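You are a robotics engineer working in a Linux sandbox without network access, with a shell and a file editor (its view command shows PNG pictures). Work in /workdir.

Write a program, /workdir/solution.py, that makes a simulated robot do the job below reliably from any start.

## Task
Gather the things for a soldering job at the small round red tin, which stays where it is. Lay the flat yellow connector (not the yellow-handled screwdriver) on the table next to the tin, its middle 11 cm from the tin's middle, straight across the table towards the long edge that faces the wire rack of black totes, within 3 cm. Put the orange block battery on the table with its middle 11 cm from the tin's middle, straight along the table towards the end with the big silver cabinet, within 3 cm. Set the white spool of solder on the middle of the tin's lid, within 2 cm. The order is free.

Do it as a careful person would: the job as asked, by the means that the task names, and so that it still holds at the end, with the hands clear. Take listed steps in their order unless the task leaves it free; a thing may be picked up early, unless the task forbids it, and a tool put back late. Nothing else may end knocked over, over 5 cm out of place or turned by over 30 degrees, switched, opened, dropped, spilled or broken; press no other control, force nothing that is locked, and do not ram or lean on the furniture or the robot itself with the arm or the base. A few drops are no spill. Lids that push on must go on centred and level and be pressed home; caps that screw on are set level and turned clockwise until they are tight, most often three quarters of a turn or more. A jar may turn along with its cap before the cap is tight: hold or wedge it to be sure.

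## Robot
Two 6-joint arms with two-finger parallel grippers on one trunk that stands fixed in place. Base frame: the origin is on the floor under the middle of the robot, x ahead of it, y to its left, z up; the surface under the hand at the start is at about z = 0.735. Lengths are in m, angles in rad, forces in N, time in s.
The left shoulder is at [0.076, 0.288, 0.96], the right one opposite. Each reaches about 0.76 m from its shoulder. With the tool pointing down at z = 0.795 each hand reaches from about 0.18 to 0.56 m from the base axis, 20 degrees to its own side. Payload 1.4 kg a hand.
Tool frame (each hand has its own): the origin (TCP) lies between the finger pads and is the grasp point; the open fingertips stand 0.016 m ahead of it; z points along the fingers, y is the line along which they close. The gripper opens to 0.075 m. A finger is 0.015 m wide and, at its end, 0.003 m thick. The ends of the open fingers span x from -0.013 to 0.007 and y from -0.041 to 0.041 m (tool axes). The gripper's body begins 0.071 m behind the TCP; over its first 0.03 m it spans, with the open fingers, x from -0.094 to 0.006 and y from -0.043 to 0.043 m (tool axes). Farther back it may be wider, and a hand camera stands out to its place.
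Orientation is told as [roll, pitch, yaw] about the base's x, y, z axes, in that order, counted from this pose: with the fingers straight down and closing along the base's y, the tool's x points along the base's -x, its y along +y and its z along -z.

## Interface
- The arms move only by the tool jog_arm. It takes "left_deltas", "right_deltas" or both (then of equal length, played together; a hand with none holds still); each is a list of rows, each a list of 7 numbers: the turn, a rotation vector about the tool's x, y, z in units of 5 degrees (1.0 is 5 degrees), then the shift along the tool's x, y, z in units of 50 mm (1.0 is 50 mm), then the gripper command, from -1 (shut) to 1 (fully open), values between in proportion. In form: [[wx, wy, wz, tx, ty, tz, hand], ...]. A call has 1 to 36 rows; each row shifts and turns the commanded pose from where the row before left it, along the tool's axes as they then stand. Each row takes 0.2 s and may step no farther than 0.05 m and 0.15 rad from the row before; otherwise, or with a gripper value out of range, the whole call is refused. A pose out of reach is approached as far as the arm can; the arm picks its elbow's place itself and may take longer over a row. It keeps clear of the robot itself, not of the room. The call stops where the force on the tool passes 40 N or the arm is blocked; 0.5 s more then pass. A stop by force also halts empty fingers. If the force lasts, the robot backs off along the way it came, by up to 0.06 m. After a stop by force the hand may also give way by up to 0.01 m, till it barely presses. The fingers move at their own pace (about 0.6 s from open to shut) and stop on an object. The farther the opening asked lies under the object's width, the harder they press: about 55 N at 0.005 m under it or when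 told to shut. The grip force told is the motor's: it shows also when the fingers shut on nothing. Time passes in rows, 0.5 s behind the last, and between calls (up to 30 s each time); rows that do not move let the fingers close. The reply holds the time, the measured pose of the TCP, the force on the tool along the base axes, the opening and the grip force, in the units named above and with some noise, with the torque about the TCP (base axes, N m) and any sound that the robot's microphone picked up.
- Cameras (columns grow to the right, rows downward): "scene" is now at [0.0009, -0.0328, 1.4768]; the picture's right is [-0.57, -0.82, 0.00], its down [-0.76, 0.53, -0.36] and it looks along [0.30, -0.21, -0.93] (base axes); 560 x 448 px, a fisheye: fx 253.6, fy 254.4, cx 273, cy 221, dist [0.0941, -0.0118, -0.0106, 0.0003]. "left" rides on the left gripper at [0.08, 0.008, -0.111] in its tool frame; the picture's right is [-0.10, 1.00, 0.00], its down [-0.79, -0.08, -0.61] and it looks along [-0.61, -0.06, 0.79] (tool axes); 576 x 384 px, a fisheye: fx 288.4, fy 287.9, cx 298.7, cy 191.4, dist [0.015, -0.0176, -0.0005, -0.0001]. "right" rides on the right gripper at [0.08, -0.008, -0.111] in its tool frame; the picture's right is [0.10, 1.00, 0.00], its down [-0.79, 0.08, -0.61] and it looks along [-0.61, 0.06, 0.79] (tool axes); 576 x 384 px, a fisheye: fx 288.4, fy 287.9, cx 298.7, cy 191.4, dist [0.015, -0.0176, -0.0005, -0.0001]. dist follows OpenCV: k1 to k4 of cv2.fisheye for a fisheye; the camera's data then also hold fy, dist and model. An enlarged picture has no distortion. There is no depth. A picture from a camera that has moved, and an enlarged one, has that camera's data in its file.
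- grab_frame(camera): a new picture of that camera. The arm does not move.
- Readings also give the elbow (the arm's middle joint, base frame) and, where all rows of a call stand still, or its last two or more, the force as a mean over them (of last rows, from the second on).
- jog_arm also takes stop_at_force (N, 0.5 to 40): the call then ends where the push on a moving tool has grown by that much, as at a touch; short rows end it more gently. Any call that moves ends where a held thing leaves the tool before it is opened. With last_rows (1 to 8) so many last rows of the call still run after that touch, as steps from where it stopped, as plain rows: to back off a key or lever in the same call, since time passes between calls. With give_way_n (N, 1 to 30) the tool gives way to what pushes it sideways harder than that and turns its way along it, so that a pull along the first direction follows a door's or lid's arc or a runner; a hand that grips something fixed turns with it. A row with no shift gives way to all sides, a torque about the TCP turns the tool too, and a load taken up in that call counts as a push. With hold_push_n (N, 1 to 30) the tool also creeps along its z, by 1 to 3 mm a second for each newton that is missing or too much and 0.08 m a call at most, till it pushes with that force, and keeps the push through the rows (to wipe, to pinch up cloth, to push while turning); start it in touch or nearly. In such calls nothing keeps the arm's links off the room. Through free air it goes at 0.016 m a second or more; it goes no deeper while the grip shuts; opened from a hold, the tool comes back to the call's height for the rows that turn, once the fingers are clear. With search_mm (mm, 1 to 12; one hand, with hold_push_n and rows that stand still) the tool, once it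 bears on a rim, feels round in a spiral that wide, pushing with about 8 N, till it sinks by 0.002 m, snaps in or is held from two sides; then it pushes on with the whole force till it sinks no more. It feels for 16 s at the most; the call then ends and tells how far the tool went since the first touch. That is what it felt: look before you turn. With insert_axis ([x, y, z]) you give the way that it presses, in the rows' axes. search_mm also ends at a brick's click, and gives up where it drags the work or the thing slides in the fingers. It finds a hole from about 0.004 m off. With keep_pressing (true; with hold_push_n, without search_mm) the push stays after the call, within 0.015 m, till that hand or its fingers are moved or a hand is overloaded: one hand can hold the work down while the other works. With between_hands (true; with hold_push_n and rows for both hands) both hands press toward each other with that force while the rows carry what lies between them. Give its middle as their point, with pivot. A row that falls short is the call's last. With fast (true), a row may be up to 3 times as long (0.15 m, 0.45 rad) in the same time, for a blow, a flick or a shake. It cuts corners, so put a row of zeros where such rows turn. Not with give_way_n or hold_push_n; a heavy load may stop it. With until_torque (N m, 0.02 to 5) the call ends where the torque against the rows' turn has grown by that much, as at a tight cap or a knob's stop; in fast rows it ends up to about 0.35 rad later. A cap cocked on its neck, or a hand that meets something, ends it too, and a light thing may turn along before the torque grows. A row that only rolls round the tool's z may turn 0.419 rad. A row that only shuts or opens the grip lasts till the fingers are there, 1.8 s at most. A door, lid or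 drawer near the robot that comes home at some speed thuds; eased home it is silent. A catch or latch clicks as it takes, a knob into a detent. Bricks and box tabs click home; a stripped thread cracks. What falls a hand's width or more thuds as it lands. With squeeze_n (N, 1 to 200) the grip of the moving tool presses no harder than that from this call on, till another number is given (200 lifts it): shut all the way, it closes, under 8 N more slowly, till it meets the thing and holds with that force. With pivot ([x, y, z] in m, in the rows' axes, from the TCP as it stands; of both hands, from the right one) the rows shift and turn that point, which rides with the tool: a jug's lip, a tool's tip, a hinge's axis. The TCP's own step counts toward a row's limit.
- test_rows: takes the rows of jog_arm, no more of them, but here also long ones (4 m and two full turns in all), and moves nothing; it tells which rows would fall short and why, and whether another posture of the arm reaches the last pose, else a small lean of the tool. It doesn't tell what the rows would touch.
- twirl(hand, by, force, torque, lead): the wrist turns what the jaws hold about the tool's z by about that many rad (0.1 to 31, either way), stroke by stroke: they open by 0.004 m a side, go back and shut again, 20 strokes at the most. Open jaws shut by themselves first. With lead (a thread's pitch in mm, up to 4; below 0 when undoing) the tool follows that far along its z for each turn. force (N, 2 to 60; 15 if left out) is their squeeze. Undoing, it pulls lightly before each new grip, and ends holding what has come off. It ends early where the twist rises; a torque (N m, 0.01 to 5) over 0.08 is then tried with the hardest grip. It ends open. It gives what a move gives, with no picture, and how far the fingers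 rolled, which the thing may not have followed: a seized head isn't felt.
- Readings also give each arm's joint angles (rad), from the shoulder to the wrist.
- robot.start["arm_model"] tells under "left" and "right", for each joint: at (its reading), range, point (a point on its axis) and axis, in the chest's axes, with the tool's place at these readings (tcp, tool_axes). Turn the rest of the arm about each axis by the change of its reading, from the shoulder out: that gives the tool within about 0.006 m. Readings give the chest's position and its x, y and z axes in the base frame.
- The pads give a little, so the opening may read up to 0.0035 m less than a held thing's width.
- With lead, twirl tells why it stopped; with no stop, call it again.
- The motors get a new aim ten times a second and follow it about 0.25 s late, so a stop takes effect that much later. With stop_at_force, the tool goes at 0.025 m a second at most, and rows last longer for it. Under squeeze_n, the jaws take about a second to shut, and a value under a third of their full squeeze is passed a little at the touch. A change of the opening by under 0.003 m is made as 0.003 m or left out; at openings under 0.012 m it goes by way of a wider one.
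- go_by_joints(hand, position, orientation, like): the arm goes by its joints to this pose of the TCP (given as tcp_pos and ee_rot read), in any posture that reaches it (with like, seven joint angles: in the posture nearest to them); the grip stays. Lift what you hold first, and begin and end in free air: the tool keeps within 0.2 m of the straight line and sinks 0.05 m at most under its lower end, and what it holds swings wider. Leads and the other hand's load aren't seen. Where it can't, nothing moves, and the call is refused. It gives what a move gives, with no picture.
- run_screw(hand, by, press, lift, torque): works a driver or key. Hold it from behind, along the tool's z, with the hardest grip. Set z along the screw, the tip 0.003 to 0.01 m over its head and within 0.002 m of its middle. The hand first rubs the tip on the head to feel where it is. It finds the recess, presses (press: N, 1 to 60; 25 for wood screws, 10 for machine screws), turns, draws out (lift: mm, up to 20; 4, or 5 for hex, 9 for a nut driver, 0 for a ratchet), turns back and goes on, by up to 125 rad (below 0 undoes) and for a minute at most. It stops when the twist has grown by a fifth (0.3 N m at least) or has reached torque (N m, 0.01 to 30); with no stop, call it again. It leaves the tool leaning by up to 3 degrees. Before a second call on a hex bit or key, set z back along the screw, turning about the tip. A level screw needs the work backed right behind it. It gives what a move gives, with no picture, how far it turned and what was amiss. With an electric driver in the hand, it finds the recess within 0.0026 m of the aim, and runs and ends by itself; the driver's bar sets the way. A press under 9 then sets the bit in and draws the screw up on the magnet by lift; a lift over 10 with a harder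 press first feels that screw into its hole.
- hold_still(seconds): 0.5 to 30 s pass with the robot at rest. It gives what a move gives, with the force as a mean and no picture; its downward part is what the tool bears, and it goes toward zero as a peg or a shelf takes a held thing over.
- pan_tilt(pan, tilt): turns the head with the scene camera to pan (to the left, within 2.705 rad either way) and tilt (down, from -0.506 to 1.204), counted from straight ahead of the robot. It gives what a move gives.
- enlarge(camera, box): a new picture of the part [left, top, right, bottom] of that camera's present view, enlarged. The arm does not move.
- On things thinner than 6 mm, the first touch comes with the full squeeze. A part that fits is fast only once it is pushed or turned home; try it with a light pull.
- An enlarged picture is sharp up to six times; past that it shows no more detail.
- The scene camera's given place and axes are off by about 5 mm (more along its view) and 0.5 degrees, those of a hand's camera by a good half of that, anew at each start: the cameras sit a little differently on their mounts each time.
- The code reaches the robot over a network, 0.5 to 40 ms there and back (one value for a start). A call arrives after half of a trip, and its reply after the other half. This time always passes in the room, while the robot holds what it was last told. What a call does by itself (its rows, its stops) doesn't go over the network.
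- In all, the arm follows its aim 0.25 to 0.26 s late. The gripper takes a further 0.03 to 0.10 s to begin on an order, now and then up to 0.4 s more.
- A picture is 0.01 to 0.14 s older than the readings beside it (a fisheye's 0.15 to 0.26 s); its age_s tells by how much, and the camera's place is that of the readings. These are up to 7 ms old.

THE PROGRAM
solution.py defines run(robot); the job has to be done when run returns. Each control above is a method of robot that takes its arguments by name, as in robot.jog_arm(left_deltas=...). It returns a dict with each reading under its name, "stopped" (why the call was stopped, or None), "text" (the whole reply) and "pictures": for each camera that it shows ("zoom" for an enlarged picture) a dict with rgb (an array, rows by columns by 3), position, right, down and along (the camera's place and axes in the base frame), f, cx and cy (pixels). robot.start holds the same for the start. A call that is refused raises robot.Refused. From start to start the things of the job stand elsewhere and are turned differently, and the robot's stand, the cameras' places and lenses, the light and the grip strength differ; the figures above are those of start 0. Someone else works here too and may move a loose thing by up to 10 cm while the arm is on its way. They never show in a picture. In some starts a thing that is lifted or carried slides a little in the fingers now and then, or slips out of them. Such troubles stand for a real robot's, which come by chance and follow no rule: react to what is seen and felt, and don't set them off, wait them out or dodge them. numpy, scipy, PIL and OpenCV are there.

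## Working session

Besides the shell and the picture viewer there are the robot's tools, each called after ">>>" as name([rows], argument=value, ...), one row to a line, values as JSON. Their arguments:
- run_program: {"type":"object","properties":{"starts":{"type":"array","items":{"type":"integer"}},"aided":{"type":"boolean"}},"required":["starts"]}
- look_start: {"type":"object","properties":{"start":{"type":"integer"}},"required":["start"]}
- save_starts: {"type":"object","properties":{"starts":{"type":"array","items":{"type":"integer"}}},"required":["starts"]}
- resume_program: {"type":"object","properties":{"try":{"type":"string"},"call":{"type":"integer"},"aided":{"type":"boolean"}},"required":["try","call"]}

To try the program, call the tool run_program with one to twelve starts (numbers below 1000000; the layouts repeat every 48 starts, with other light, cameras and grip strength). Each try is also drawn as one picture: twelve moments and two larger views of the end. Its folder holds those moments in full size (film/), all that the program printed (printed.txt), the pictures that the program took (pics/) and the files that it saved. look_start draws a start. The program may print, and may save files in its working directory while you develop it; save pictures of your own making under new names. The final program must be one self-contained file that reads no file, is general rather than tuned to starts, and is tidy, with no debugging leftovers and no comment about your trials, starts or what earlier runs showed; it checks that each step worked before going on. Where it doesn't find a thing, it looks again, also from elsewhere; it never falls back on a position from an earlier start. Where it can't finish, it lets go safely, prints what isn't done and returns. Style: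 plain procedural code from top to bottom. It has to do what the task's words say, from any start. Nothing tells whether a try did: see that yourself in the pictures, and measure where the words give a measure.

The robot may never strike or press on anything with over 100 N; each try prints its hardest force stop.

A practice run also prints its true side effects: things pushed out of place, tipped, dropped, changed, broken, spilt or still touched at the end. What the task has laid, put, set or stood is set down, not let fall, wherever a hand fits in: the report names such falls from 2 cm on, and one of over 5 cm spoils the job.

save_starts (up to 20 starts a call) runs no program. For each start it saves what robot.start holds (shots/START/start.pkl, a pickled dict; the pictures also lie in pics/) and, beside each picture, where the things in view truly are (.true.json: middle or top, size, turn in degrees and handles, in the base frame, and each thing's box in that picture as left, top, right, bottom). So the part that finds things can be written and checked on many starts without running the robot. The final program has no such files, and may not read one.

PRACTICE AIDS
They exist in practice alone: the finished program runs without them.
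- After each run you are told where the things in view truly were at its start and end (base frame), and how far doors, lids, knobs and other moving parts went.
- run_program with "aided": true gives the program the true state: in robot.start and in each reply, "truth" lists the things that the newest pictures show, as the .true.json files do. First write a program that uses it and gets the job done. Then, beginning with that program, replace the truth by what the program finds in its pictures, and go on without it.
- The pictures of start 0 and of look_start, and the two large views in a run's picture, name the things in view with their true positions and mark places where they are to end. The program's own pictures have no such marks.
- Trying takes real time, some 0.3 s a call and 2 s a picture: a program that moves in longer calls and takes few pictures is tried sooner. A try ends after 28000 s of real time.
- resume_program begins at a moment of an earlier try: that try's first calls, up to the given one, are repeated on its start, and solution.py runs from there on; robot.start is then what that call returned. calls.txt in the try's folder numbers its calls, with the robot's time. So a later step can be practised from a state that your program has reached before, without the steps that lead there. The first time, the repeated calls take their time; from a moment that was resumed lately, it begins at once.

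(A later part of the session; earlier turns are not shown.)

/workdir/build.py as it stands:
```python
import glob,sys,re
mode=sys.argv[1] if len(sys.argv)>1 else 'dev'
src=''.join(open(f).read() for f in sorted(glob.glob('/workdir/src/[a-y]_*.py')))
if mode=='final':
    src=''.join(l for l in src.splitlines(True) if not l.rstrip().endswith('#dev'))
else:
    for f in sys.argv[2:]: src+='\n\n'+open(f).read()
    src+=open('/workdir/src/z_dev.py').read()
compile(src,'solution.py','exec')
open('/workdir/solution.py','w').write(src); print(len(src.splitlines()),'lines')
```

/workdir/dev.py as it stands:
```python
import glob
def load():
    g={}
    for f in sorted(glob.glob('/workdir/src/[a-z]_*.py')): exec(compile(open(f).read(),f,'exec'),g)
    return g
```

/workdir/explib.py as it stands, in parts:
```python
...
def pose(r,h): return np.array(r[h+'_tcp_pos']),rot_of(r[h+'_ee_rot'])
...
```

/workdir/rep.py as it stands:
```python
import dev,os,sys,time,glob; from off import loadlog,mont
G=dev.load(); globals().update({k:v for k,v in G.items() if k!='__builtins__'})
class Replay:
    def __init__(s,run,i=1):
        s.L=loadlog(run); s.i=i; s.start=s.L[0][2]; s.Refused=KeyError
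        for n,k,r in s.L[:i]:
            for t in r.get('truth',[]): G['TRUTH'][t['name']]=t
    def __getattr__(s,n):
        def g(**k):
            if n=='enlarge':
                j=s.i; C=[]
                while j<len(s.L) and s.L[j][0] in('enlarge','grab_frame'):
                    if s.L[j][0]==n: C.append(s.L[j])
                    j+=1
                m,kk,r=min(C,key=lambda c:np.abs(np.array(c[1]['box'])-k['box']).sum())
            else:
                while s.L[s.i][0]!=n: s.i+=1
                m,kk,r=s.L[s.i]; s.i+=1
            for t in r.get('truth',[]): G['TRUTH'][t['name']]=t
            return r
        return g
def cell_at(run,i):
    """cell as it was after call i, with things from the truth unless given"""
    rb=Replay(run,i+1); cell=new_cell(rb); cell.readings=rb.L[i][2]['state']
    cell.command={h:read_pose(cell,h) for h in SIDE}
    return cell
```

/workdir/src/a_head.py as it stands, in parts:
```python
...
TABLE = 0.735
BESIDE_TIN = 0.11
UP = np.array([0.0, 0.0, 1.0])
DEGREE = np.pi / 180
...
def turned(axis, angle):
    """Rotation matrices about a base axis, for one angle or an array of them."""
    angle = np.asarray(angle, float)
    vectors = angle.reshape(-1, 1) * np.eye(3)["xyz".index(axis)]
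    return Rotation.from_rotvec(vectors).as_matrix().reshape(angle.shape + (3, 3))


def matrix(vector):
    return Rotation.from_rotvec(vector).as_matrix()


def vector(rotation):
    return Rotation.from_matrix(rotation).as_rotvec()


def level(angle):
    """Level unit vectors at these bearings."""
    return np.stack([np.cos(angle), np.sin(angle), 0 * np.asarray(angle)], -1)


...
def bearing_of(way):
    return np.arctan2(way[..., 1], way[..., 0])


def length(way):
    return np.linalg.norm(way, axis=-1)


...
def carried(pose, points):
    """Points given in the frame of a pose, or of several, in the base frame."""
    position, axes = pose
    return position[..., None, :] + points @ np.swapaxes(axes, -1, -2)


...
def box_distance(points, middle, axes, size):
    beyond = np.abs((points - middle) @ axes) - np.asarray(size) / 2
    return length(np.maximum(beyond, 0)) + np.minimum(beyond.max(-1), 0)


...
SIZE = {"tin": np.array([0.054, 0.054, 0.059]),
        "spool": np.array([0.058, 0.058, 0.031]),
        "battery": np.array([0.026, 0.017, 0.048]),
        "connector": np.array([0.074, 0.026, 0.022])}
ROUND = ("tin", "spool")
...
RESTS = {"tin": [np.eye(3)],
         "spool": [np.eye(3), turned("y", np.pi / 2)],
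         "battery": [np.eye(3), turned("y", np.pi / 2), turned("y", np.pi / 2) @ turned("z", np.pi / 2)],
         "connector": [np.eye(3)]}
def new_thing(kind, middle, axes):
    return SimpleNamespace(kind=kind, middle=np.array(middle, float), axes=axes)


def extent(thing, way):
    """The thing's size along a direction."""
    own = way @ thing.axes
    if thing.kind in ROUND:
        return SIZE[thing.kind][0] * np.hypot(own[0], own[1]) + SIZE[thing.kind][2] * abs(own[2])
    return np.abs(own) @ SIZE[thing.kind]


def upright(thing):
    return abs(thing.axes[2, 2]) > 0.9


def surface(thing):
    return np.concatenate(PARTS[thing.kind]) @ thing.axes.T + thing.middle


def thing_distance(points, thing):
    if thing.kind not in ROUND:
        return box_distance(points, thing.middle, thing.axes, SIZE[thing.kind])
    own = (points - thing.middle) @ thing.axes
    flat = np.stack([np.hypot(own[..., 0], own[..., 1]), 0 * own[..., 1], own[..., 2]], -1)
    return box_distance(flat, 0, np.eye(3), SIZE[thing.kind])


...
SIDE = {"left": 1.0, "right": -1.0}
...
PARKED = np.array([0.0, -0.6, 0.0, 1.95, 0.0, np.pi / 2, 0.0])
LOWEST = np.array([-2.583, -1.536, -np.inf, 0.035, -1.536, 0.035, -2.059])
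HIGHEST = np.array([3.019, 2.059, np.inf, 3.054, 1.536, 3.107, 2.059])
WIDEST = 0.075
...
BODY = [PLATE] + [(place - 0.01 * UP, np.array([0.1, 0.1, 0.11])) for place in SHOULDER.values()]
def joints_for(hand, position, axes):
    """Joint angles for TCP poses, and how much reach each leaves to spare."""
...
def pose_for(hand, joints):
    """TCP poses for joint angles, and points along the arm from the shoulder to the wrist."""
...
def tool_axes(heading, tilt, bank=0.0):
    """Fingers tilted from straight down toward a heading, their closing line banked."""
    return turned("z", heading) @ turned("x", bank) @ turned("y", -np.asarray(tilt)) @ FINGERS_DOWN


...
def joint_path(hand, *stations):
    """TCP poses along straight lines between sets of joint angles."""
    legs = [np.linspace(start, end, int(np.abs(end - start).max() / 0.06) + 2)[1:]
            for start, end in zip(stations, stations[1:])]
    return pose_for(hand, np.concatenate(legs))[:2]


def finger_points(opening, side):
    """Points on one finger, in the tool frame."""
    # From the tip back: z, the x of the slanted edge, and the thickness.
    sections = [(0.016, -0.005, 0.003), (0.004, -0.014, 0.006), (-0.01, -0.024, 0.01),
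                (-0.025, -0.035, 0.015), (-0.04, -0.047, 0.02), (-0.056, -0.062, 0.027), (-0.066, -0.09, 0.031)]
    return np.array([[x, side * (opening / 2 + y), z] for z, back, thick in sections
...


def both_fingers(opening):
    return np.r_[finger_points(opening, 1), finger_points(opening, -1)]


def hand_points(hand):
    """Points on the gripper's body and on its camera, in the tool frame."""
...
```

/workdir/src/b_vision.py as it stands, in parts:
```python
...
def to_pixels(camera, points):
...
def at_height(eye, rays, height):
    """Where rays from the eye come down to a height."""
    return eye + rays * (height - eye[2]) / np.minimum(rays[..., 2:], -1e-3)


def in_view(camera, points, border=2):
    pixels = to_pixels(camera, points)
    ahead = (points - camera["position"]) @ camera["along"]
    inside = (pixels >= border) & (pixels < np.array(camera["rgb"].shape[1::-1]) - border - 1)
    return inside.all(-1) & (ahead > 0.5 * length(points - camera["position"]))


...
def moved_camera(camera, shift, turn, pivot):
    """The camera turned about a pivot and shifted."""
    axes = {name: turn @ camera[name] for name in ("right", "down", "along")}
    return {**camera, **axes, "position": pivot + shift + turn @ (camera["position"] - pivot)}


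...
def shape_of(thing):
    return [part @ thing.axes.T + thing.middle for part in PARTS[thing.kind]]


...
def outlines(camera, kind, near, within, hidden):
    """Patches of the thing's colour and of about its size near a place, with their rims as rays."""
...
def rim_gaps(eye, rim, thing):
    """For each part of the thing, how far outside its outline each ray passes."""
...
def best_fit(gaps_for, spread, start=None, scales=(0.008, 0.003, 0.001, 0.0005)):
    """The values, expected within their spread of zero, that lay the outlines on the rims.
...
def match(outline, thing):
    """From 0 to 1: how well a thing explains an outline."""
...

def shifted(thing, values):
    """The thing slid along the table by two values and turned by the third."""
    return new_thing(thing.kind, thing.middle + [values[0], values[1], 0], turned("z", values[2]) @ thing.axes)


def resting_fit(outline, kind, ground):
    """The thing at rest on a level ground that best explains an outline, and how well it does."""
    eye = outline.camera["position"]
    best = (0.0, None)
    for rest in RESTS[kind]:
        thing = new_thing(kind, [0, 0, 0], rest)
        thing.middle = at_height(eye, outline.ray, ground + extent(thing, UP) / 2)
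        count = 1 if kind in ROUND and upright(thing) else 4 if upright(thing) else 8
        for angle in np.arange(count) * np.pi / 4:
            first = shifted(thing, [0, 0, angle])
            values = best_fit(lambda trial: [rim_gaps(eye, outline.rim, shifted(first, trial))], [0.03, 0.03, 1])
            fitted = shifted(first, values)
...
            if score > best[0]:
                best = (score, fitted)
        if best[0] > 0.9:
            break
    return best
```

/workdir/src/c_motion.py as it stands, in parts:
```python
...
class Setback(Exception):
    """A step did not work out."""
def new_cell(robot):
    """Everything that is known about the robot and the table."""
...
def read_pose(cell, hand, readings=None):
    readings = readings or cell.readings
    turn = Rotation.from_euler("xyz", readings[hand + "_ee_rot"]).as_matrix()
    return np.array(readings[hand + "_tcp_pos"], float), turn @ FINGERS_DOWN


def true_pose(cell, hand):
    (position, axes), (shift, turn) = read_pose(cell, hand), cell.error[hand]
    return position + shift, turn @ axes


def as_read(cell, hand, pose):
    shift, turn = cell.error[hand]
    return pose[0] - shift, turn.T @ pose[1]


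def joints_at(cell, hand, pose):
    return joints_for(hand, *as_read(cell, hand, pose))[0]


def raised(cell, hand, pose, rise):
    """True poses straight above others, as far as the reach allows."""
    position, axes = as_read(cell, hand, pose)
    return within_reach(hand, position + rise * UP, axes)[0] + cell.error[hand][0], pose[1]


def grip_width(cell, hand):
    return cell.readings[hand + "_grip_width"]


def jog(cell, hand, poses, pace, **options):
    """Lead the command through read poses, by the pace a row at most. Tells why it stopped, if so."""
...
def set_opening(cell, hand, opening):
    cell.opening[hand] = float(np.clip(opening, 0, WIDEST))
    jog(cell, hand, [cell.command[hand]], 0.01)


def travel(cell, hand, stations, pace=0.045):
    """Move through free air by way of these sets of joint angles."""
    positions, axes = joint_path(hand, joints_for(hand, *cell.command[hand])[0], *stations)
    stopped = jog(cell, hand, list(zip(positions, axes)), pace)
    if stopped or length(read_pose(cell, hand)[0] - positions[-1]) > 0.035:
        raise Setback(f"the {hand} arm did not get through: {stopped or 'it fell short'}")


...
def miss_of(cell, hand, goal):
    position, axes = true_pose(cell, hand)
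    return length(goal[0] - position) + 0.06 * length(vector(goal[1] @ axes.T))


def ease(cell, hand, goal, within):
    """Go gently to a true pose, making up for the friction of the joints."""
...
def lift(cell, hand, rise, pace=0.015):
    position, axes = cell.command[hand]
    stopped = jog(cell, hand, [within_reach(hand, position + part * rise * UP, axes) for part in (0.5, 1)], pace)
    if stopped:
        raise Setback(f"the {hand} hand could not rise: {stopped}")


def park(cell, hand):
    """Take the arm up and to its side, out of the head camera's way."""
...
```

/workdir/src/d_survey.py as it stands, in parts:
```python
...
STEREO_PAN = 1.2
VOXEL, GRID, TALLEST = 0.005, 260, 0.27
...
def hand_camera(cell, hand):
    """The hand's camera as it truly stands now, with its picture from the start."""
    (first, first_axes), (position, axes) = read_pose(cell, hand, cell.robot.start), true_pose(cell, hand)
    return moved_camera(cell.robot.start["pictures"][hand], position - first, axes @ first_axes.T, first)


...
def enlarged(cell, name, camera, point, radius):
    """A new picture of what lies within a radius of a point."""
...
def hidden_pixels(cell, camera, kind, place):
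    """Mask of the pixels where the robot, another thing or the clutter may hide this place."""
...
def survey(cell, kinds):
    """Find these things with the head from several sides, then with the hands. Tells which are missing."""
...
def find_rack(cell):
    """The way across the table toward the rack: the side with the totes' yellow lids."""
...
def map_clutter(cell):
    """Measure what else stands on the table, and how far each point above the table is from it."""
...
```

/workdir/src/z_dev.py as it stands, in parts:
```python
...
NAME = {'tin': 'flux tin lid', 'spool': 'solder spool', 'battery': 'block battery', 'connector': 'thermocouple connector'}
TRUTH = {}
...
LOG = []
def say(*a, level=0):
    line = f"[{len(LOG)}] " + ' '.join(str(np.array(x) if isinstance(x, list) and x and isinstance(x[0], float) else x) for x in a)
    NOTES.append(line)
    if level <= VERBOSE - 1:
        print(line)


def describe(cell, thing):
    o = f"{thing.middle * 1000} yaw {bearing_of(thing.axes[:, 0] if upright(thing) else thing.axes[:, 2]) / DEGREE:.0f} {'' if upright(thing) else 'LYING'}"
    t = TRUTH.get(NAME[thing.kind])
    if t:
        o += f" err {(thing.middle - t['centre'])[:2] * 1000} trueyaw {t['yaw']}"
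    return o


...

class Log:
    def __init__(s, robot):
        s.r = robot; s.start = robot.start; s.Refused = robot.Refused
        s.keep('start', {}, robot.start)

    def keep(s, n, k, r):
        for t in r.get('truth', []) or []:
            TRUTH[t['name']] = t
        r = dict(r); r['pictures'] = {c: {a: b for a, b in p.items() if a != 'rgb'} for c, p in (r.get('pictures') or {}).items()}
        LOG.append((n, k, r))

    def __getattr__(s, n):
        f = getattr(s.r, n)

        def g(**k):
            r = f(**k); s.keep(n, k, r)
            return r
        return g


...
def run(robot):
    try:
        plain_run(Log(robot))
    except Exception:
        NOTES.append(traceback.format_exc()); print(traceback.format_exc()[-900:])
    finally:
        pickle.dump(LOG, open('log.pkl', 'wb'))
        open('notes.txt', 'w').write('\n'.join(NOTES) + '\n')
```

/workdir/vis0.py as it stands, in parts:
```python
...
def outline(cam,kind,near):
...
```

View /workdir/pics/n5.png

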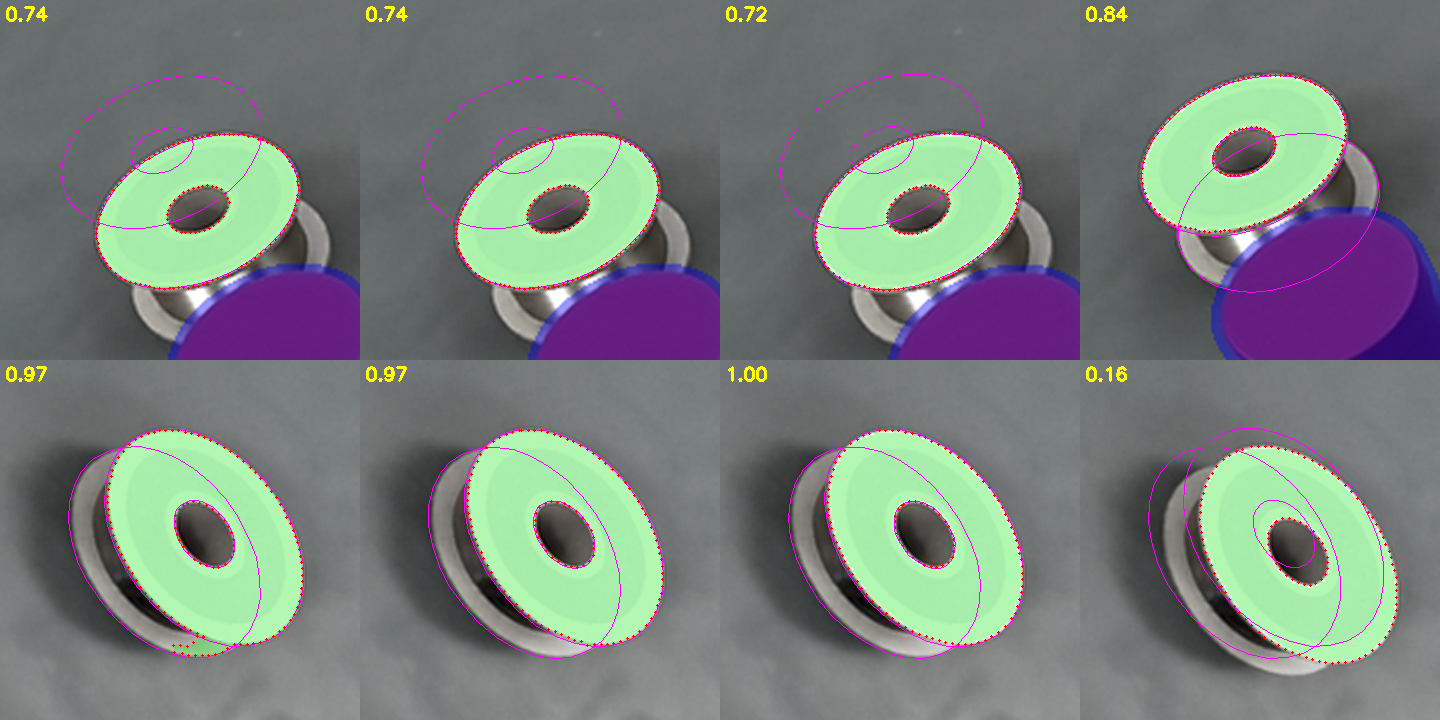

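```bash
cd /workdir && python - <<'E'
s=open('src/b_vision.py').read()
a=s.index('def shifted')
s=s[:a]+'''def shifted(thing, values):
    """The thing slid along the table by two values and turned by the third."""
    return new_thing(thing.kind, thing.middle + [values[0], values[1], 0], turned("z", values[2]) @ thing.axes)


def patch_middle(thing, eye):
    """The point of a thing that is seen in the middle of its patch: of the spool, its near face."""
    axis = thing.axes[:, 2] * SIZE[thing.kind][2] / 2
    return thing.middle + axis * np.sign(axis @ (eye - thing.middle)) * (thing.kind == "spool")


def resting_fit(outline, kind, ground):
    """The thing at rest on a level ground that best explains an outline, and how well it does."""
    eye = outline.camera["position"]
    best = (0.0, None)
    for rest in RESTS[kind]:
        thing = new_thing(kind, at_height(eye, outline.ray, ground), rest)
        thing.middle[2] += extent(thing, UP) / 2
        count = 1 if kind in ROUND and upright(thing) else 4 if upright(thing) else 8
        for angle in np.arange(count) * np.pi / 4:
            first = shifted(thing, [0, 0, angle])
            seen = patch_middle(first, eye)
            first.middle += at_height(eye, outline.ray, seen[2]) - seen
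            values = best_fit(lambda trial: [rim_gaps(eye, outline.rim, shifted(first, trial))], [0.03, 0.03, 1])
            fitted = shifted(first, values)
            score = match(outline, fitted) - (0 if upright(thing) else 0.05)
            if score > best[0]:
                best = (score, fitted)
        if best[0] > 0.9:
            break
    return best
'''
open('src/b_vision.py','w').write(s)
E
cat > src/e_plan.py <<'E'


# ----------------------------------------------------------------- planning
#
# A "hold" is a thing as it lies in the tool frame. Costs grow from 0 where
# there is ample room to infinity where there is too little.

PAD = np.array([-0.004, 0.0, 0.007])
LOOK_HEIGHTS = 0.12, 0.055
CARRY_HEIGHTS = 0.06, 0.09, 0.12, 0.16


def shortfall(value, least, ample):
    return np.where(value < least, np.inf, (np.maximum(ample - value, 0) / (ample - least)) ** 2)


def hold_of(thing, pose):
    position, axes = pose
    return new_thing(thing.kind, (thing.middle - position) @ axes, axes.T @ thing.axes)


def held_thing(hold, pose):
    position, axes = pose
    return new_thing(hold.kind, position + axes @ hold.middle, axes @ hold.axes)


def pose_to_hold(hold, middle, axes):
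    """TCP poses at which a held thing has this middle and these axes."""
    axes = axes @ hold.axes.T
    return middle - axes @ hold.middle, axes


def picked(pose, index):
    return pose[0][index], pose[1][index]


def gaps(cell, points, without=None, body=True):
    """How near each set of points comes to the clutter, the things and the robot's body."""
    index = np.moveaxis((points - cell.clutter.corner) / VOXEL, -1, 0)
    found = [ndimage.map_coordinates(cell.clutter.distance, index, order=1, mode="nearest") - VOXEL / 2]
    found += [thing_distance(points, thing) for thing in cell.things.values() if thing.kind != without]
    found += [box_distance(points, middle, np.eye(3), size) - 0.008 for middle, size in BODY if body]
    return np.min(found, axis=(0, -1))


def reach_cost(cell, hand, pose):
    joints, spare = joints_for(hand, *as_read(cell, hand, pose))
    margin = np.minimum(joints - LOWEST, HIGHEST - joints).min(-1)
    twisted = (joints[..., 5] - np.pi / 2) ** 2 + joints[..., 6] ** 2
    return shortfall(spare, 0.0004, 0.04) + shortfall(margin, 0.03, 0.2) + 0.15 * twisted


def table_cost(hand, pose, opening):
    position, axes = pose
    body, tips = ((axes[..., 2, :] @ points.T).min(-1) + position[..., 2] - TABLE
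                  for points in (hand_points(hand), both_fingers(opening)))
    return 3 * shortfall(body, 0.003, 0.025) + 0.5 * shortfall(tips, 0.002, 0.007)


def room_cost(cell, hand, pose, opening, kind, ample=0.03):
    """For how near the hand and the arm come to anything but the thing of this kind."""
    links = pose_for(hand, joints_at(cell, hand, pose))[2]
    return (4 * shortfall(gaps(cell, carried(pose, hand_points(hand)), kind), 0.002, ample)
            + 3 * shortfall(gaps(cell, carried(pose, both_fingers(opening)), kind), 0.002, ample - 0.01)
            + 2 * shortfall(gaps(cell, links, kind, body=False) - 0.035, 0.0, ample))


def column_cost(cell, hand, pose, opening, kind):
    """For the room at these poses and on the way down to them."""
    above = [raised(cell, hand, pose, rise) for rise in LOOK_HEIGHTS]
    return (np.max([room_cost(cell, hand, station, opening, kind) for station in [pose] + above], axis=0)
            + np.max([shortfall(5 - reach_cost(cell, hand, station), 0, 1) for station in above], axis=0))


def grips_for(thing):
    """TCP poses that grip a thing, the width of each, and what each costs for being askew or off the middle."""
    if thing.kind in ROUND and upright(thing):
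        faces, skews, banks = np.arange(36) * np.pi / 18, [0], [0]
    else:
        lines = [axis for axis in thing.axes.T if abs(axis[2]) < 0.5 and extent(thing, axis) < 0.06]
        faces = [bearing_of(line) + turn for line in lines for turn in (np.pi / 2, -np.pi / 2)]
        skews, banks = ([-24, -16, -8, 0, 8, 16, 24], [-20, -10, 0, 10, 20]) if thing.kind == "connector" else ([-8, 0, 8], [0])
    slides = np.linspace(-0.9, 0.9, 13) if thing.kind == "connector" else [0] if thing.kind in ROUND else [-0.4, 0, 0.4]
    lifts = [0.002, 0.005, 0.008] + [0.012] * bool(extent(thing, UP) > 0.03)
    face, skew, bank, tilt, slide, lift_by = np.array(list(product(faces, skews, banks, range(-48, 63, 3), slides, lifts))).T
    half, width = (np.array([extent(thing, level(way + turn)) for way in faces])[np.searchsorted(faces, face, sorter=np.argsort(faces))]
                   for turn in (0, np.pi / 2))
    return None
E
echo
```

```text
(no output)
```

```bash
cd /workdir && python - <<'E'
s=open('src/a_head.py').read()
a=s.index('def extent'); b=s.index('def upright')
s=s[:a]+'''def extent(thing, way):
    """The thing's size along a direction."""
    own = np.abs(np.einsum("...i,...ij->...j", way, thing.axes))
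    if thing.kind in ROUND:
        return SIZE[thing.kind][0] * length(own[..., :2]) + SIZE[thing.kind][2] * own[..., 2]
    return own @ SIZE[thing.kind]


'''+s[b:]
s=s.replace('''    return np.array([[x, side * (opening / 2 + y), z] for z, back, thick in sections
                     for x in (0.005, back / 2, back) for y in (0.0, thick)])''','''    shut = np.array([[x, side * y, z] for z, back, thick in sections
                     for x in (0.005, back / 2, back) for y in (0.0, thick)])
    return shut + np.multiply.outer(opening, [0, side / 2, 0])[..., None, :]''')
s=s.replace("np.r_[finger_points(opening, 1), finger_points(opening, -1)]","np.concatenate([finger_points(opening, side) for side in (1, -1)], -2)")
open('src/a_head.py','w').write(s)
E
cat > src/e_plan.py <<'E'


# ----------------------------------------------------------------- planning
#
# A "hold" is a thing as it lies in the tool frame. Costs grow from 0 where
# there is ample room to infinity where there is too little.

PAD = np.array([-0.004, 0.0, 0.007])
LOOK_HEIGHTS = 0.12, 0.055
CARRY_HEIGHTS = 0.06, 0.09, 0.12, 0.16

# The ways each thing may be left, and what they cost.
ENDS = {"connector": [(np.eye(3), 0), (turned("x", np.pi), 0)],
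        "spool": [(np.eye(3), 0), (turned("x", np.pi), 0)],
        "battery": [(np.eye(3), 0)] + [(turned("y", np.pi / 2) @ turned("z", face * np.pi / 2), 10) for face in range(4)]}


def shortfall(value, least, ample):
    return np.where(value < least, np.inf, (np.maximum(ample - value, 0) / (ample - least)) ** 2)


def picked(pose, index):
    return pose[0][index], pose[1][index]


def hold_of(thing, pose):
    position, axes = pose
    return new_thing(thing.kind, np.einsum("...i,...ij->...j", thing.middle - position, axes),
                     np.swapaxes(axes, -1, -2) @ thing.axes)


def held_thing(hold, pose):
    position, axes = pose
    return new_thing(hold.kind, position + axes @ hold.middle, axes @ hold.axes)


def pose_on(thing, hold):
    """The TCP pose that has this hold on a thing."""
    axes = thing.axes @ hold.axes.T
    return thing.middle - axes @ hold.middle, axes


def gaps(cell, points, without, body=True):
    """How near each set of points comes to the clutter, the other things and the robot's body."""
    index = np.moveaxis((points - cell.clutter.corner) / VOXEL, -1, 0)
    found = [ndimage.map_coordinates(cell.clutter.distance, index, order=1, mode="nearest") - VOXEL / 2]
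    found += [thing_distance(points, thing) for thing in cell.things.values() if thing.kind not in without]
    found += [box_distance(points, middle, np.eye(3), size) - 0.008 for middle, size in BODY if body]
    return np.min(found, axis=(0, -1))


def reach_cost(cell, hand, pose):
    joints, spare = joints_for(hand, *as_read(cell, hand, pose))
    margin = np.minimum(joints - LOWEST, HIGHEST - joints).min(-1)
    twisted = (joints[..., 5] - np.pi / 2) ** 2 + joints[..., 6] ** 2
    return shortfall(spare, 0.0003, 0.04) + shortfall(margin, 0.03, 0.2) + 0.15 * twisted


def table_cost(hand, pose):
    position, axes = pose
    body, tips = ((axes[..., 2, :] @ points.T).min(-1) + position[..., 2] - TABLE
                  for points in (hand_points(hand), both_fingers(0.045)))
    return 3 * shortfall(body, 0.003, 0.025) + 0.5 * shortfall(tips, 0.0, 0.007)


def room_cost(cell, hand, pose, opening, kind, ample=0.03):
    """For how near the hand and the arm come to anything but the thing of this kind."""
    links = pose_for(hand, joints_at(cell, hand, pose))[2]
    return (4 * shortfall(gaps(cell, carried(pose, hand_points(hand)), [kind]), 0.002, ample)
            + 3 * shortfall(gaps(cell, carried(pose, both_fingers(opening)), [kind]), 0.002, ample - 0.01)
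            + 2 * shortfall(gaps(cell, links, [kind], body=False), 0.035, 0.035 + ample))


def column_cost(cell, hand, pose, opening, kind):
    """For the room at these poses and on the way down to them."""
    stations = [pose] + [raised(cell, hand, pose, rise) for rise in LOOK_HEIGHTS]
    reached = np.isfinite([reach_cost(cell, hand, station) for station in stations]).all(0)
    return np.where(reached, np.max([room_cost(cell, hand, station, opening, kind) for station in stations], 0), np.inf)


def turning_cost(axes, other):
    """From 0 to 1 as two orientations differ."""
    return np.sqrt(np.maximum(3 - (axes * other).sum((-1, -2)), 0)) / 2


def grips_for(thing):
    """TCP poses and openings that grip a thing, and what each costs for being askew or off the middle."""
    if thing.kind in ROUND and upright(thing):
        faces = np.arange(36) * np.pi / 18
    else:
        lines = [axis for axis in thing.axes.T if abs(axis[2]) < 0.5 and extent(thing, axis) < 0.06]
        faces = [bearing_of(line) + turn for line in lines for turn in (np.pi / 2, -np.pi / 2)]
    skews, banks, slides, margins = {
        "connector": (range(-24, 25, 8), range(-20, 21, 10), np.linspace(-0.9, 0.9, 13), [0.028]),
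        "battery": ([-10, 0, 10], [0], [-0.4, 0, 0.4], [0.03, 0.018]),
        "spool": ([0], [0], [0], [0.03])}[thing.kind]
    rises = [0.002, 0.005, 0.008] + [0.012] * int(extent(thing, UP) > 0.03)
    face, skew, bank, tilt, slide, rise, margin = np.array(list(product(
        faces, skews, banks, range(-48, 63, 3), slides, rises, margins))).T
    axes = tool_axes(face + skew * DEGREE, tilt * DEGREE, bank * DEGREE)
    pad = thing.middle + (slide * extent(thing, level(face)) / 2)[:, None] * level(face) + rise[:, None] * UP
    width = extent(thing, level(face + np.pi / 2))
    cost = ((skew / 22) ** 2 + (bank / 16) ** 2 + ((tilt - 15) / 80) ** 2 + 0.8 * slide ** 2 + 3 * slide ** 8
            + (rise / 0.015) ** 2 + 3 * width)
    return (pad - axes @ PAD, axes), np.minimum(width + margin, WIDEST), cost


def placings(cell, hand, hold, spot, count, leans):
    """TCP poses that set held things down on a spot, turned many ways, and their costs for reach and table."""
    ends, costs, lean = zip(*[(turned("z", 2 * np.pi * yaw / count) @ rest, cost + (lean / 7) ** 2, lean)
                              for rest, cost in ENDS[hold.kind] for yaw in range(count) for lean in leans])
    middle, own = hold.middle[..., None, :], hold.axes[..., None, :, :]
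    axes = np.array(ends) @ np.swapaxes(own, -1, -2) @ turned("y", np.array(lean) * DEGREE)
    height = extent(new_thing(hold.kind, spot, axes @ own), UP)
    pose = spot + height[..., None] / 2 * UP - (axes @ middle[..., None])[..., 0], axes
    return pose, costs + reach_cost(cell, hand, pose) + table_cost(hand, pose)


def best_placing(cell, hand, hold, spot, opening, start):
    """The best TCP pose to set a held thing down on a spot, coming from a pose, and its cost."""
    leans = [0, -4, 4, -8, 8, -14, 14] if hold.kind == "connector" else [0, -3, 3]
    pose, cost = placings(cell, hand, hold, spot, 36, leans)
    cost = cost + turning_cost(pose[1], start[1])
    best = np.argsort(cost)[:100]
    pose, cost = picked(pose, best), cost[best]
    beside = [hold.kind] + ["tin"] * int(spot[2] > TABLE)
    cost = cost + column_cost(cell, hand, pose, opening, hold.kind)
    cost = cost + 3 * shortfall(gaps(cell, carried(pose, surface(hold)), beside), 0.002, 0.02)
    return picked(pose, cost.argmin()), cost.min()


def best_carry(cell, hand, hold, start, end):
    """The poses over the start and the end between which a thing is best carried, and the cost."""
    options = []
    for height in CARRY_HEIGHTS:
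        bottoms = [carried(pose, surface(hold))[:, 2].min() for pose in (start, end)]
        over = [raised(cell, hand, pose, max(TABLE + height - bottom, least))
                for pose, bottom, least in zip((start, end), bottoms, (0, 0.045))]
        path = joint_path(hand, *(joints_for(hand, *pose)[0] for pose in over))
        load = carried(path, surface(hold))
        cost = (room_cost(cell, hand, path, extent(hold, np.eye(3)[1]), hold.kind, 0.04) + table_cost(hand, path)
                + 4 * shortfall(np.minimum(gaps(cell, load, [hold.kind]), load[..., 2].min(-1) - TABLE), 0.008, 0.04))
        options.append((over, cost.max() + 6 * height))
    return min(options, key=lambda option: option[1])


def way_in(cell, hand, pose):
    """Joint angles from the parked arm to a pose: first round, then down."""
    joints = joints_at(cell, hand, pose)
    return [np.r_[joints[0], PARKED[1:]], joints]


def best_grips(cell, hand, thing, spot, facing):
    """The most promising grips of a hand for moving a thing to a spot: their cost, pose and opening."""
    pose, opening, cost = grips_for(thing)
    cost = cost + reach_cost(cell, hand, pose) + table_cost(hand, pose)
    if facing is not None:
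        cost = cost + 2 * turning_cost(pose[1], facing)
    for kind, failed_hand, axes in cell.failed:
        cost = cost + 3 * (kind == thing.kind and failed_hand == hand) * (turning_cost(pose[1], axes) < 0.15)
    keep = np.argsort(cost)[:6000]
    onward = placings(cell, hand, hold_of(thing, picked(pose, keep)), spot, 12, [0])[1].min(-1)
    order = np.argsort(cost[keep] + onward)[:2500]
    keep, onward = keep[order], onward[order]
    pose, opening, cost = picked(pose, keep), opening[keep], cost[keep]
    straddle = thing_distance(carried(pose, both_fingers(opening)), thing).min(-1)
    cost = cost + column_cost(cell, hand, pose, opening, thing.kind) + shortfall(straddle, 0.004, 0.014)
    return [(cost[i], picked(pose, i), opening[i]) for i in np.argsort(cost + onward)[:200:8]
            if np.isfinite(cost[i] + onward[i])]


def best_plan(cell, thing, spot, hands, facing=None):
    """The best way to move a thing to a spot, or None. With facing, grips near those tool axes are preferred."""
    best = None
    for hand in hands:
        for cost, pose, opening in best_grips(cell, hand, thing, spot, facing):
            if best and cost > best.cost:
                continue
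            hold = hold_of(thing, pose)
            end, placing_cost = best_placing(cell, hand, hold, spot, opening, pose)
            path = joint_path(hand, *way_in(cell, hand, raised(cell, hand, pose, LOOK_HEIGHTS[0])))
            cost = cost + placing_cost + room_cost(cell, hand, path, WIDEST, None, 0.04).max()
            if cost < (best.cost if best else np.inf):
                cost = cost + best_carry(cell, hand, hold, pose, end)[1]
            if cost < (best.cost if best else np.inf):
                best = SimpleNamespace(hand=hand, hold=hold, opening=opening, spot=spot, cost=cost)
                best.note = (placing_cost, end)  #dev
    say('plan', thing.kind, best and tell_plan(cell, thing, best))  #dev
    return best
E
cat > src/f_job.py <<'E'


# ---------------------------------------------- looking with the hand's camera

def hand_outlines(cell, hand, thing, within):
    """Outlines of a thing's colour in a close picture of where it should be."""
    camera = hand_camera(cell, hand)
    if not in_view(camera, thing.middle, 20):
        return []
    close = enlarged(cell, hand, camera, thing.middle, 0.04 + within)
    return outlines(close, thing.kind, thing.middle, within + 0.015, hidden_pixels(cell, close, thing.kind, thing.middle))


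def hand_fit(sights, pivot, spread, start):
    """The hand's shift and turn and the loose thing's slide that explain these (outline, thing) pairs."""
    def corrected(values):
        turn = matrix(values[3:6])
        return [(SimpleNamespace(camera=moved_camera(outline.camera, values[:3], turn, pivot), rim=outline.rim @ turn.T,
                                 patch=outline.patch, hidden=outline.hidden),
                 thing if thing.kind == "tin" else shifted(thing, values[6:])) for outline, thing in sights]

    values = best_fit(lambda trial: [rim_gaps(outline.camera["position"], outline.rim, thing)
                                     for outline, thing in corrected(trial)], spread, start)
    draw_fit(corrected(values))  #dev
    return min(match(*sight) for sight in corrected(values)), values


def correct_hand(cell, hand, kinds, doubt):
    """Correct the hand's error, and a loose thing's place, by what its camera sees. Tells what it saw."""
    cell.readings = cell.robot.hold_still(seconds=0.5)
    pivot = true_pose(cell, hand)[0]
    spread = np.array([0.01] * 3 + [3 * DEGREE] * 3 + [0.005, 0.005, 8 * DEGREE]) * doubt
    sights = []
    for kind in kinds:
        thing, fits = cell.things[kind], []
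        for outline in hand_outlines(cell, hand, thing, 0.03):
            offset = patch_middle(thing, outline.camera["position"]) - outline.camera["position"]
            for shift in np.zeros(3), offset - length(offset) * outline.ray:
                fits.append((*hand_fit([(outline, thing)], pivot, spread, np.r_[shift, np.zeros(6)]), outline))
        score, values, outline = max(fits, key=lambda fit: fit[0], default=(0, None, None))
        say('  saw', kind, round(score, 2), values is not None and values * UNITS, level=1)  #dev
        if score > 0.5:
            sights.append((outline, thing, values))
    if len(sights) > 1:
        start = sights[1][2].copy()
        start[6:] = sights[0][2][6:] + np.r_[(start - sights[0][2])[:2], 0]
        score, values = hand_fit([sight[:2] for sight in sights], pivot, spread, start)
        say('  both', round(score, 2), values * UNITS, level=1)  #dev
        sights = [(*sight[:2], values) for sight in sights] if score > 0.5 else sights[:1]
    if sights:
        _, thing, values = sights[0]
        shift, turn = cell.error[hand]
        cell.error[hand] = shift + values[:3], matrix(values[3:6]) @ turn
        cell.things[thing.kind] = thing if thing.kind == "tin" else shifted(thing, values[6:])
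    say('  error', cell.error[hand][0] * 1000, vector(cell.error[hand][1]) / DEGREE, level=1)  #dev
    return [thing.kind for _, thing, _ in sights]


def measured_hold(cell, hand, hold):
    """The hold as the hand's camera shows it; a thing may have turned or slid in the fingers."""
    pose = true_pose(cell, hand)

    def slid(values):
        turn = matrix(values[3:])
        return new_thing(hold.kind, PAD + values[:3] + turn @ (hold.middle - PAD), turn @ hold.axes)

    # The fingers tend to square a thing up; that is the second guess.
    line = hold.axes[:, np.abs(hold.axes[1]).argmax()]
    squared = np.r_[0, 0, 0, np.cross(line, [0, np.sign(line[1]), 0]) * (hold.kind not in ROUND)]
    spread = [0.006, 0.003, 0.006, 6 * DEGREE, 8 * DEGREE, 6 * DEGREE]
    best, best_score = hold, 0.45
    for outline in hand_outlines(cell, hand, held_thing(hold, pose), 0.02):
        for guess in np.zeros(6), squared:
            values = guess + best_fit(lambda trial: [rim_gaps(outline.camera["position"], outline.rim,
                                                              held_thing(slid(guess + trial), pose))], spread)
            score = match(outline, held_thing(slid(values), pose))
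            draw_fit([(outline, held_thing(slid(values), pose))])  #dev
            say('  hold', round(score, 2), values * UNITS[:6], level=1)  #dev
            if score > best_score:
                best, best_score = slid(values), score
    say('  held at', describe(cell, held_thing(best, pose)), true_height(held_thing(best, pose)), level=1)  #dev
    return best


# ------------------------------------------------------------ moving a thing

def check_grip(cell, hand, kind):
    if grip_width(cell, hand) < 0.008:
        cell.held = None
        raise Setback(f"the {kind} is not in the fingers")


def reach_for(cell, plan):
    """Bring the open fingers round a thing, looking on the way. Gives the plan as it then stands."""
    hand, kind = plan.hand, plan.hold.kind

    def station(rise):
        return raised(cell, hand, pose_on(cell.things[kind], plan.hold), rise)

    def look(doubt):
        if kind not in correct_hand(cell, hand, [kind, "tin"], doubt):
            raise Setback(f"the {kind} is not where it was")

    cell.opening[hand] = WIDEST
    travel(cell, hand, way_in(cell, hand, station(LOOK_HEIGHTS[0])))
    look(1.0)
    plan = best_plan(cell, cell.things[kind], plan.spot, [hand], true_pose(cell, hand)[1])
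    if plan is None:
        raise Setback(f"there is no room to grip the {kind}")
    if miss_of(cell, hand, station(LOOK_HEIGHTS[0])) > 0.03:
        travel(cell, hand, [joints_at(cell, hand, station(LOOK_HEIGHTS[0]))], 0.02)
        look(0.7)
    set_opening(cell, hand, plan.opening)
    ease(cell, hand, station(LOOK_HEIGHTS[1]), 0.004)
    look(0.5)
    ease(cell, hand, station(0.03), 0.003)
    ease(cell, hand, station(0), 0.003)
    look(0.3)
    ease(cell, hand, station(0), 0.003)
    return plan


def pick_up(cell, plan):
    hand, kind = plan.hand, plan.hold.kind
    plan.hold = hold_of(cell.things[kind], true_pose(cell, hand))
    set_opening(cell, hand, 0)
    say('  grip', grip_width(cell, hand), cell.readings[hand + '_grasp_force'], level=1)  #dev
    check_grip(cell, hand, kind)
    cell.held = kind
    lift(cell, hand, 0.05)
    check_grip(cell, hand, kind)


def set_down(cell, hand, pose):
    """Lower a held thing till it rests at this TCP pose, and let go."""
    ease(cell, hand, raised(cell, hand, pose, 0.012), 0.003)
    for _ in range(8):  #dev
        stopped = jog(cell, hand, [(cell.command[hand][0] - 0.003 * UP, cell.command[hand][1])], 0.003, stop_at_force=12)  #dev
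        say('   down', (true_pose(cell, hand)[0] - pose[0]) * 1000, 'lead', (cell.command[hand][0] - read_pose(cell, hand)[0]) * 1000, cell.readings[hand + "_force"], level=2)  #dev
        if stopped:  #dev
            break  #dev


def carry_over(cell, plan):
    """Carry the held thing to its spot and set it down there."""
    hand, hold = plan.hand, plan.hold

    def placing():
        end, cost = best_placing(cell, hand, hold, plan.spot, plan.opening, true_pose(cell, hand))
        say('  placing', round(cost, 2), tell_pose(end), level=1)  #dev
        if not np.isfinite(cost):
            raise Setback(f"there is no room to set the {hold.kind} down")
        return end

    cell.readings = cell.robot.hold_still(seconds=0.5)
    hold = measured_hold(cell, hand, hold)
    over, cost = best_carry(cell, hand, hold, true_pose(cell, hand), placing())
    if not np.isfinite(cost):
        raise Setback(f"there is no way to carry the {hold.kind}")
    travel(cell, hand, [joints_at(cell, hand, pose) for pose in over], 0.02)
    check_grip(cell, hand, hold.kind)
    cell.things[hold.kind] = held_thing(hold, true_pose(cell, hand))
    correct_hand(cell, hand, ["tin"], 0.7)
    hold = measured_hold(cell, hand, hold)
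    end = placing()
    ease(cell, hand, raised(cell, hand, end, 0.04), 0.005)
    set_down(cell, hand, end)
    check_grip(cell, hand, hold.kind)
    cell.things[hold.kind] = held_thing(hold, true_pose(cell, hand))


def withdraw(cell, hand, opening):
    set_opening(cell, hand, opening)
    cell.held = None
    lift(cell, hand, 0.08)
    cell.opening[hand] = WIDEST
    park(cell, hand)


# ------------------------------------------------------------------- the job

def spot_for(cell, kind):
    """The point that a thing is to rest on. Seen from the table, the cabinet is to the right of the rack."""
    under_tin = np.r_[cell.things["tin"].middle[:2], TABLE]
    return under_tin + {"connector": BESIDE_TIN * cell.toward_rack,
                        "battery": BESIDE_TIN * np.cross(cell.toward_rack, UP),
                        "spool": SIZE["tin"][2] * UP}[kind]


def run(robot):
    cell = new_cell(robot)
    for hand in SIDE:
        park(cell, hand)
    survey(cell, ["tin"])
    ahead = bearing_of(cell.things["tin"].middle)
    cell.home_pan = ahead - np.copysign(STEREO_PAN / 2, ahead)
    cell.toward_rack = find_rack(cell)
    survey(cell, SIZE)
    map_clutter(cell)
    for kind in "battery", "connector", "spool":
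        plan = best_plan(cell, cell.things[kind], spot_for(cell, kind), SIDE)
        if plan is None:
            continue
        try:
            plan = reach_for(cell, plan)
            pick_up(cell, plan)
            carry_over(cell, plan)
        except Setback as setback:
            print(setback)
            say('SETBACK', setback)  #dev
        withdraw(cell, plan.hand, plan.opening)
        survey(cell, SIZE)
E
python - <<'E'
s=open('/workdir/src/z_dev.py').read()
s=s.replace("class Log:",'''UNITS = np.array([1000] * 3 + [1 / DEGREE] * 3 + [1000, 1000, 1 / DEGREE])
FITS = []


def tell_pose(pose):
    p, R = pose
    head = np.arctan2(-R[0, 1], R[1, 1]); z = turned('z', -head) @ R[:, 2]
    return f"{p * 1000} head {head / DEGREE:.0f} tilt {np.arctan2(z[0], np.hypot(z[1], z[2])) / DEGREE:.0f} bank {np.arcsin(R[2, 1]) / DEGREE:.0f}"


def tell_plan(cell, thing, plan):
    pose = pose_on(thing, plan.hold); h = plan.hand
    g = [gaps(cell, carried(pose, pts), [thing.kind]) for pts in (hand_points(h), both_fingers(plan.opening))]
    low = carried(pose, hand_points(h))[:, 2].min() - TABLE
    pad = (pose[0] + pose[1] @ PAD - thing.middle) @ thing.axes
    return (f"{h} cost {plan.cost:.1f} (place {plan.note[0]:.1f}) {tell_pose(pose)} pad {pad * 1000} open {plan.opening * 1000:.0f} gaps {np.array(g + [low]) * 1000}"
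            f" spare {joints_for(h, *as_read(cell, h, pose))[1] * 1000:.0f} -> {tell_pose(plan.note[1])}")


def true_height(thing):
    t = TRUTH.get(NAME[thing.kind])
    return f"dz {(thing.middle[2] - t['centre'][2]) * 1000:.1f} tilt {np.arccos(min(1, abs(thing.axes[2, 2]))) / DEGREE:.0f} truetilt {t.get('tilt')}" if t else ''


def draw_fit(sights):
    for ol, th in sights:
        sc = match(ol, th); key = (len(LOG), th.kind)
        if FITS and FITS[-1][0] == key:
            if FITS[-1][1] >= sc:
                continue
            FITS.pop()
        im = ol.camera['rgb'].copy(); im[ol.hidden] = im[ol.hidden] * .7 + np.array([0, 0, 70])
        for part in shape_of(th):
            cv2.polylines(im, [cv2.convexHull(to_pixels(ol.camera, part).round().astype(np.int32))], True, (255, 0, 255), 1)
        for p in to_pixels(ol.camera, ol.camera['position'] + ol.rim):
            cv2.circle(im, tuple(map(int, p.round())), 2, (0, 255, 0), -1)
        im = cv2.resize(im, (320, 320), interpolation=cv2.INTER_AREA)
        cv2.putText(im, f'{len(LOG)} {sc:.2f}', (5, 20), 0, .6, (255, 255, 0), 2)
        FITS.append((key, sc, im))


def save_fits():
    if FITS:
        o = np.zeros((320 * ((len(FITS) + 5) // 6), 320 * 6, 3), np.uint8)
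        for k, f in enumerate(FITS):
            o[k // 6 * 320:k // 6 * 320 + 320, k % 6 * 320:k % 6 * 320 + 320] = f[2]
        cv2.imwrite('fits.jpg', o[..., ::-1])


class Log:''').replace("        pickle.dump(LOG","        save_fits()\n        pickle.dump(LOG")
open('/workdir/src/z_dev.py','w').write(s)
E
cat > t6.py <<'E'
from rep import *
os.chdir('pics')
G['VERBOSE']=1
for s in (14,30,36,5):
    cell=new_cell(Replay(f'../runs/009_start{s}'))
    for hand in SIDE: park(cell,hand)
    survey(cell,['tin']); ahead=bearing_of(cell.things['tin'].middle); cell.home_pan=ahead-np.copysign(.6,ahead)
    cell.toward_rack=find_rack(cell); survey(cell,SIZE); map_clutter(cell)
    for kind in ('battery','connector','spool'):
        t0=time.time(); best_plan(cell,cell.things[kind],spot_for(cell,kind),SIDE); print('   ',round(time.time()-t0,1),'s')
E
python t6.py
```

```text
[0] rack 179.2 [np.int64(0), np.int64(5996)]
[0] plan battery right cost 0.9 (place 0.2) [354.2 133.7 766.4] head 78 tilt 18 bank 0 pad [0. 0. 2.] open 56 gaps [ 70.4 113.9  97.1] spare 40 -> [ 397.4 -167.7  766.4] head 80 tilt 18 bank 0
    5.8 s
[0] plan connector left cost 4.4 (place 0.5) [673.3  11.2 756.1] head -14 tilt 45 bank -10 pad [-5.6 -0.   8. ] open 54 gaps [23.1 10.3 27.7] spare 1 -> [498.2 -48.5 759.5] head -20 tilt 41 bank -10
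    2.3 s
[0] plan spool right cost 1.5 (place 0.3) [ 286.9 -248.8  762. ] head 80 tilt 6 bank 0 pad [0. 0. 5.] open 75 gaps [81.7 17.6 97. ] spare 291 -> [399.  -56.5 821. ] head 79 tilt 6 bank 0
    4.6 s
[0] rack 45.0 [np.int64(5402), np.int64(0)]
[0] plan battery left cost 3.7 (place 0.6) [193.6 400.4 769. ] head 28 tilt -36 bank 0 pad [5.2 0.  2. ] open 47 gaps [20.3 69.9 36.2] spare 192 -> [444.2 222.4 769. ] head 70 tilt -36 bank 0
    3.0 s
[0] plan connector left cost 1.0 (place 0.1) [555.6 573.3 758.4] head 31 tilt 27 bank 0 pad [0. 0. 8.] open 54 gaps [41.8 61.2 76.4] spare 39 -> [435.8 370.  758.4] head 20 tilt 27 bank 0
    3.5 s
[0] plan spool left cost 1.4 (place 0.2) [294.4 137.  762.3] head -40 tilt 3 bank 0 pad [0. 0. 5.] open 75 gaps [47.1 84.8 97.9] spare 216 -> [361.  297.3 821.3] head -40 tilt 3 bank 0
    3.4 s
[0] rack 0.0 [np.int64(0), np.int64(9259)]
[0] plan battery left cost 3.9 (place 0.4) [ 582.  -157.   771.5] head -67 tilt 57 bank 0 pad [ 5.2 -0.  12. ] open 47 gaps [58.7 64.1 15.7] spare 3 -> [630.8 127.9 772.8] head -70 tilt 54 bank 0
    2.3 s
[0] plan connector left cost 1.6 (place 0.2) [321.7 -69.  755.8] head -22 tilt 24 bank 0 pad [16.7  0.   5. ] open 54 gaps [37.9 35.7 80.5] spare 131 -> [534.4   4.9 755.8] head -18 tilt 24 bank 0
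    4.2 s
[0] plan spool None
    1.6 s
[0] rack 44.5 [np.int64(6168), np.int64(0)]
[0] plan battery left cost 0.9 (place 0.1) [255.  300.8 767.8] head -65 tilt 3 bank 0 pad [0. 0. 2.] open 56 gaps [ 37.   23.9 103.4] spare 320 -> [441.7 151.  767.8] head -60 tilt 3 bank 0
    4.1 s
[0] plan connector left cost 0.9 (place 0.1) [523.5 555.8 756.4] head 31 tilt 18 bank 0 pad [0. 0. 5.] open 54 gaps [52.8 79.1 87.1] spare 38 -> [440.  299.8 756.4] head 30 tilt 18 bank 0
    3.7 s
[0] plan spool left cost 1.4 (place 0.2) [332.3 128.9 762.3] head -30 tilt 3 bank 0 pad [0. 0. 5.] open 75 gaps [48.9 19.7 97.9] spare 180 -> [362.9 227.7 821.3] head -28 tilt 3 bank 0
    4.3 s
```

```bash
cd /workdir && python build.py dev
```

```text
1415 lines
```

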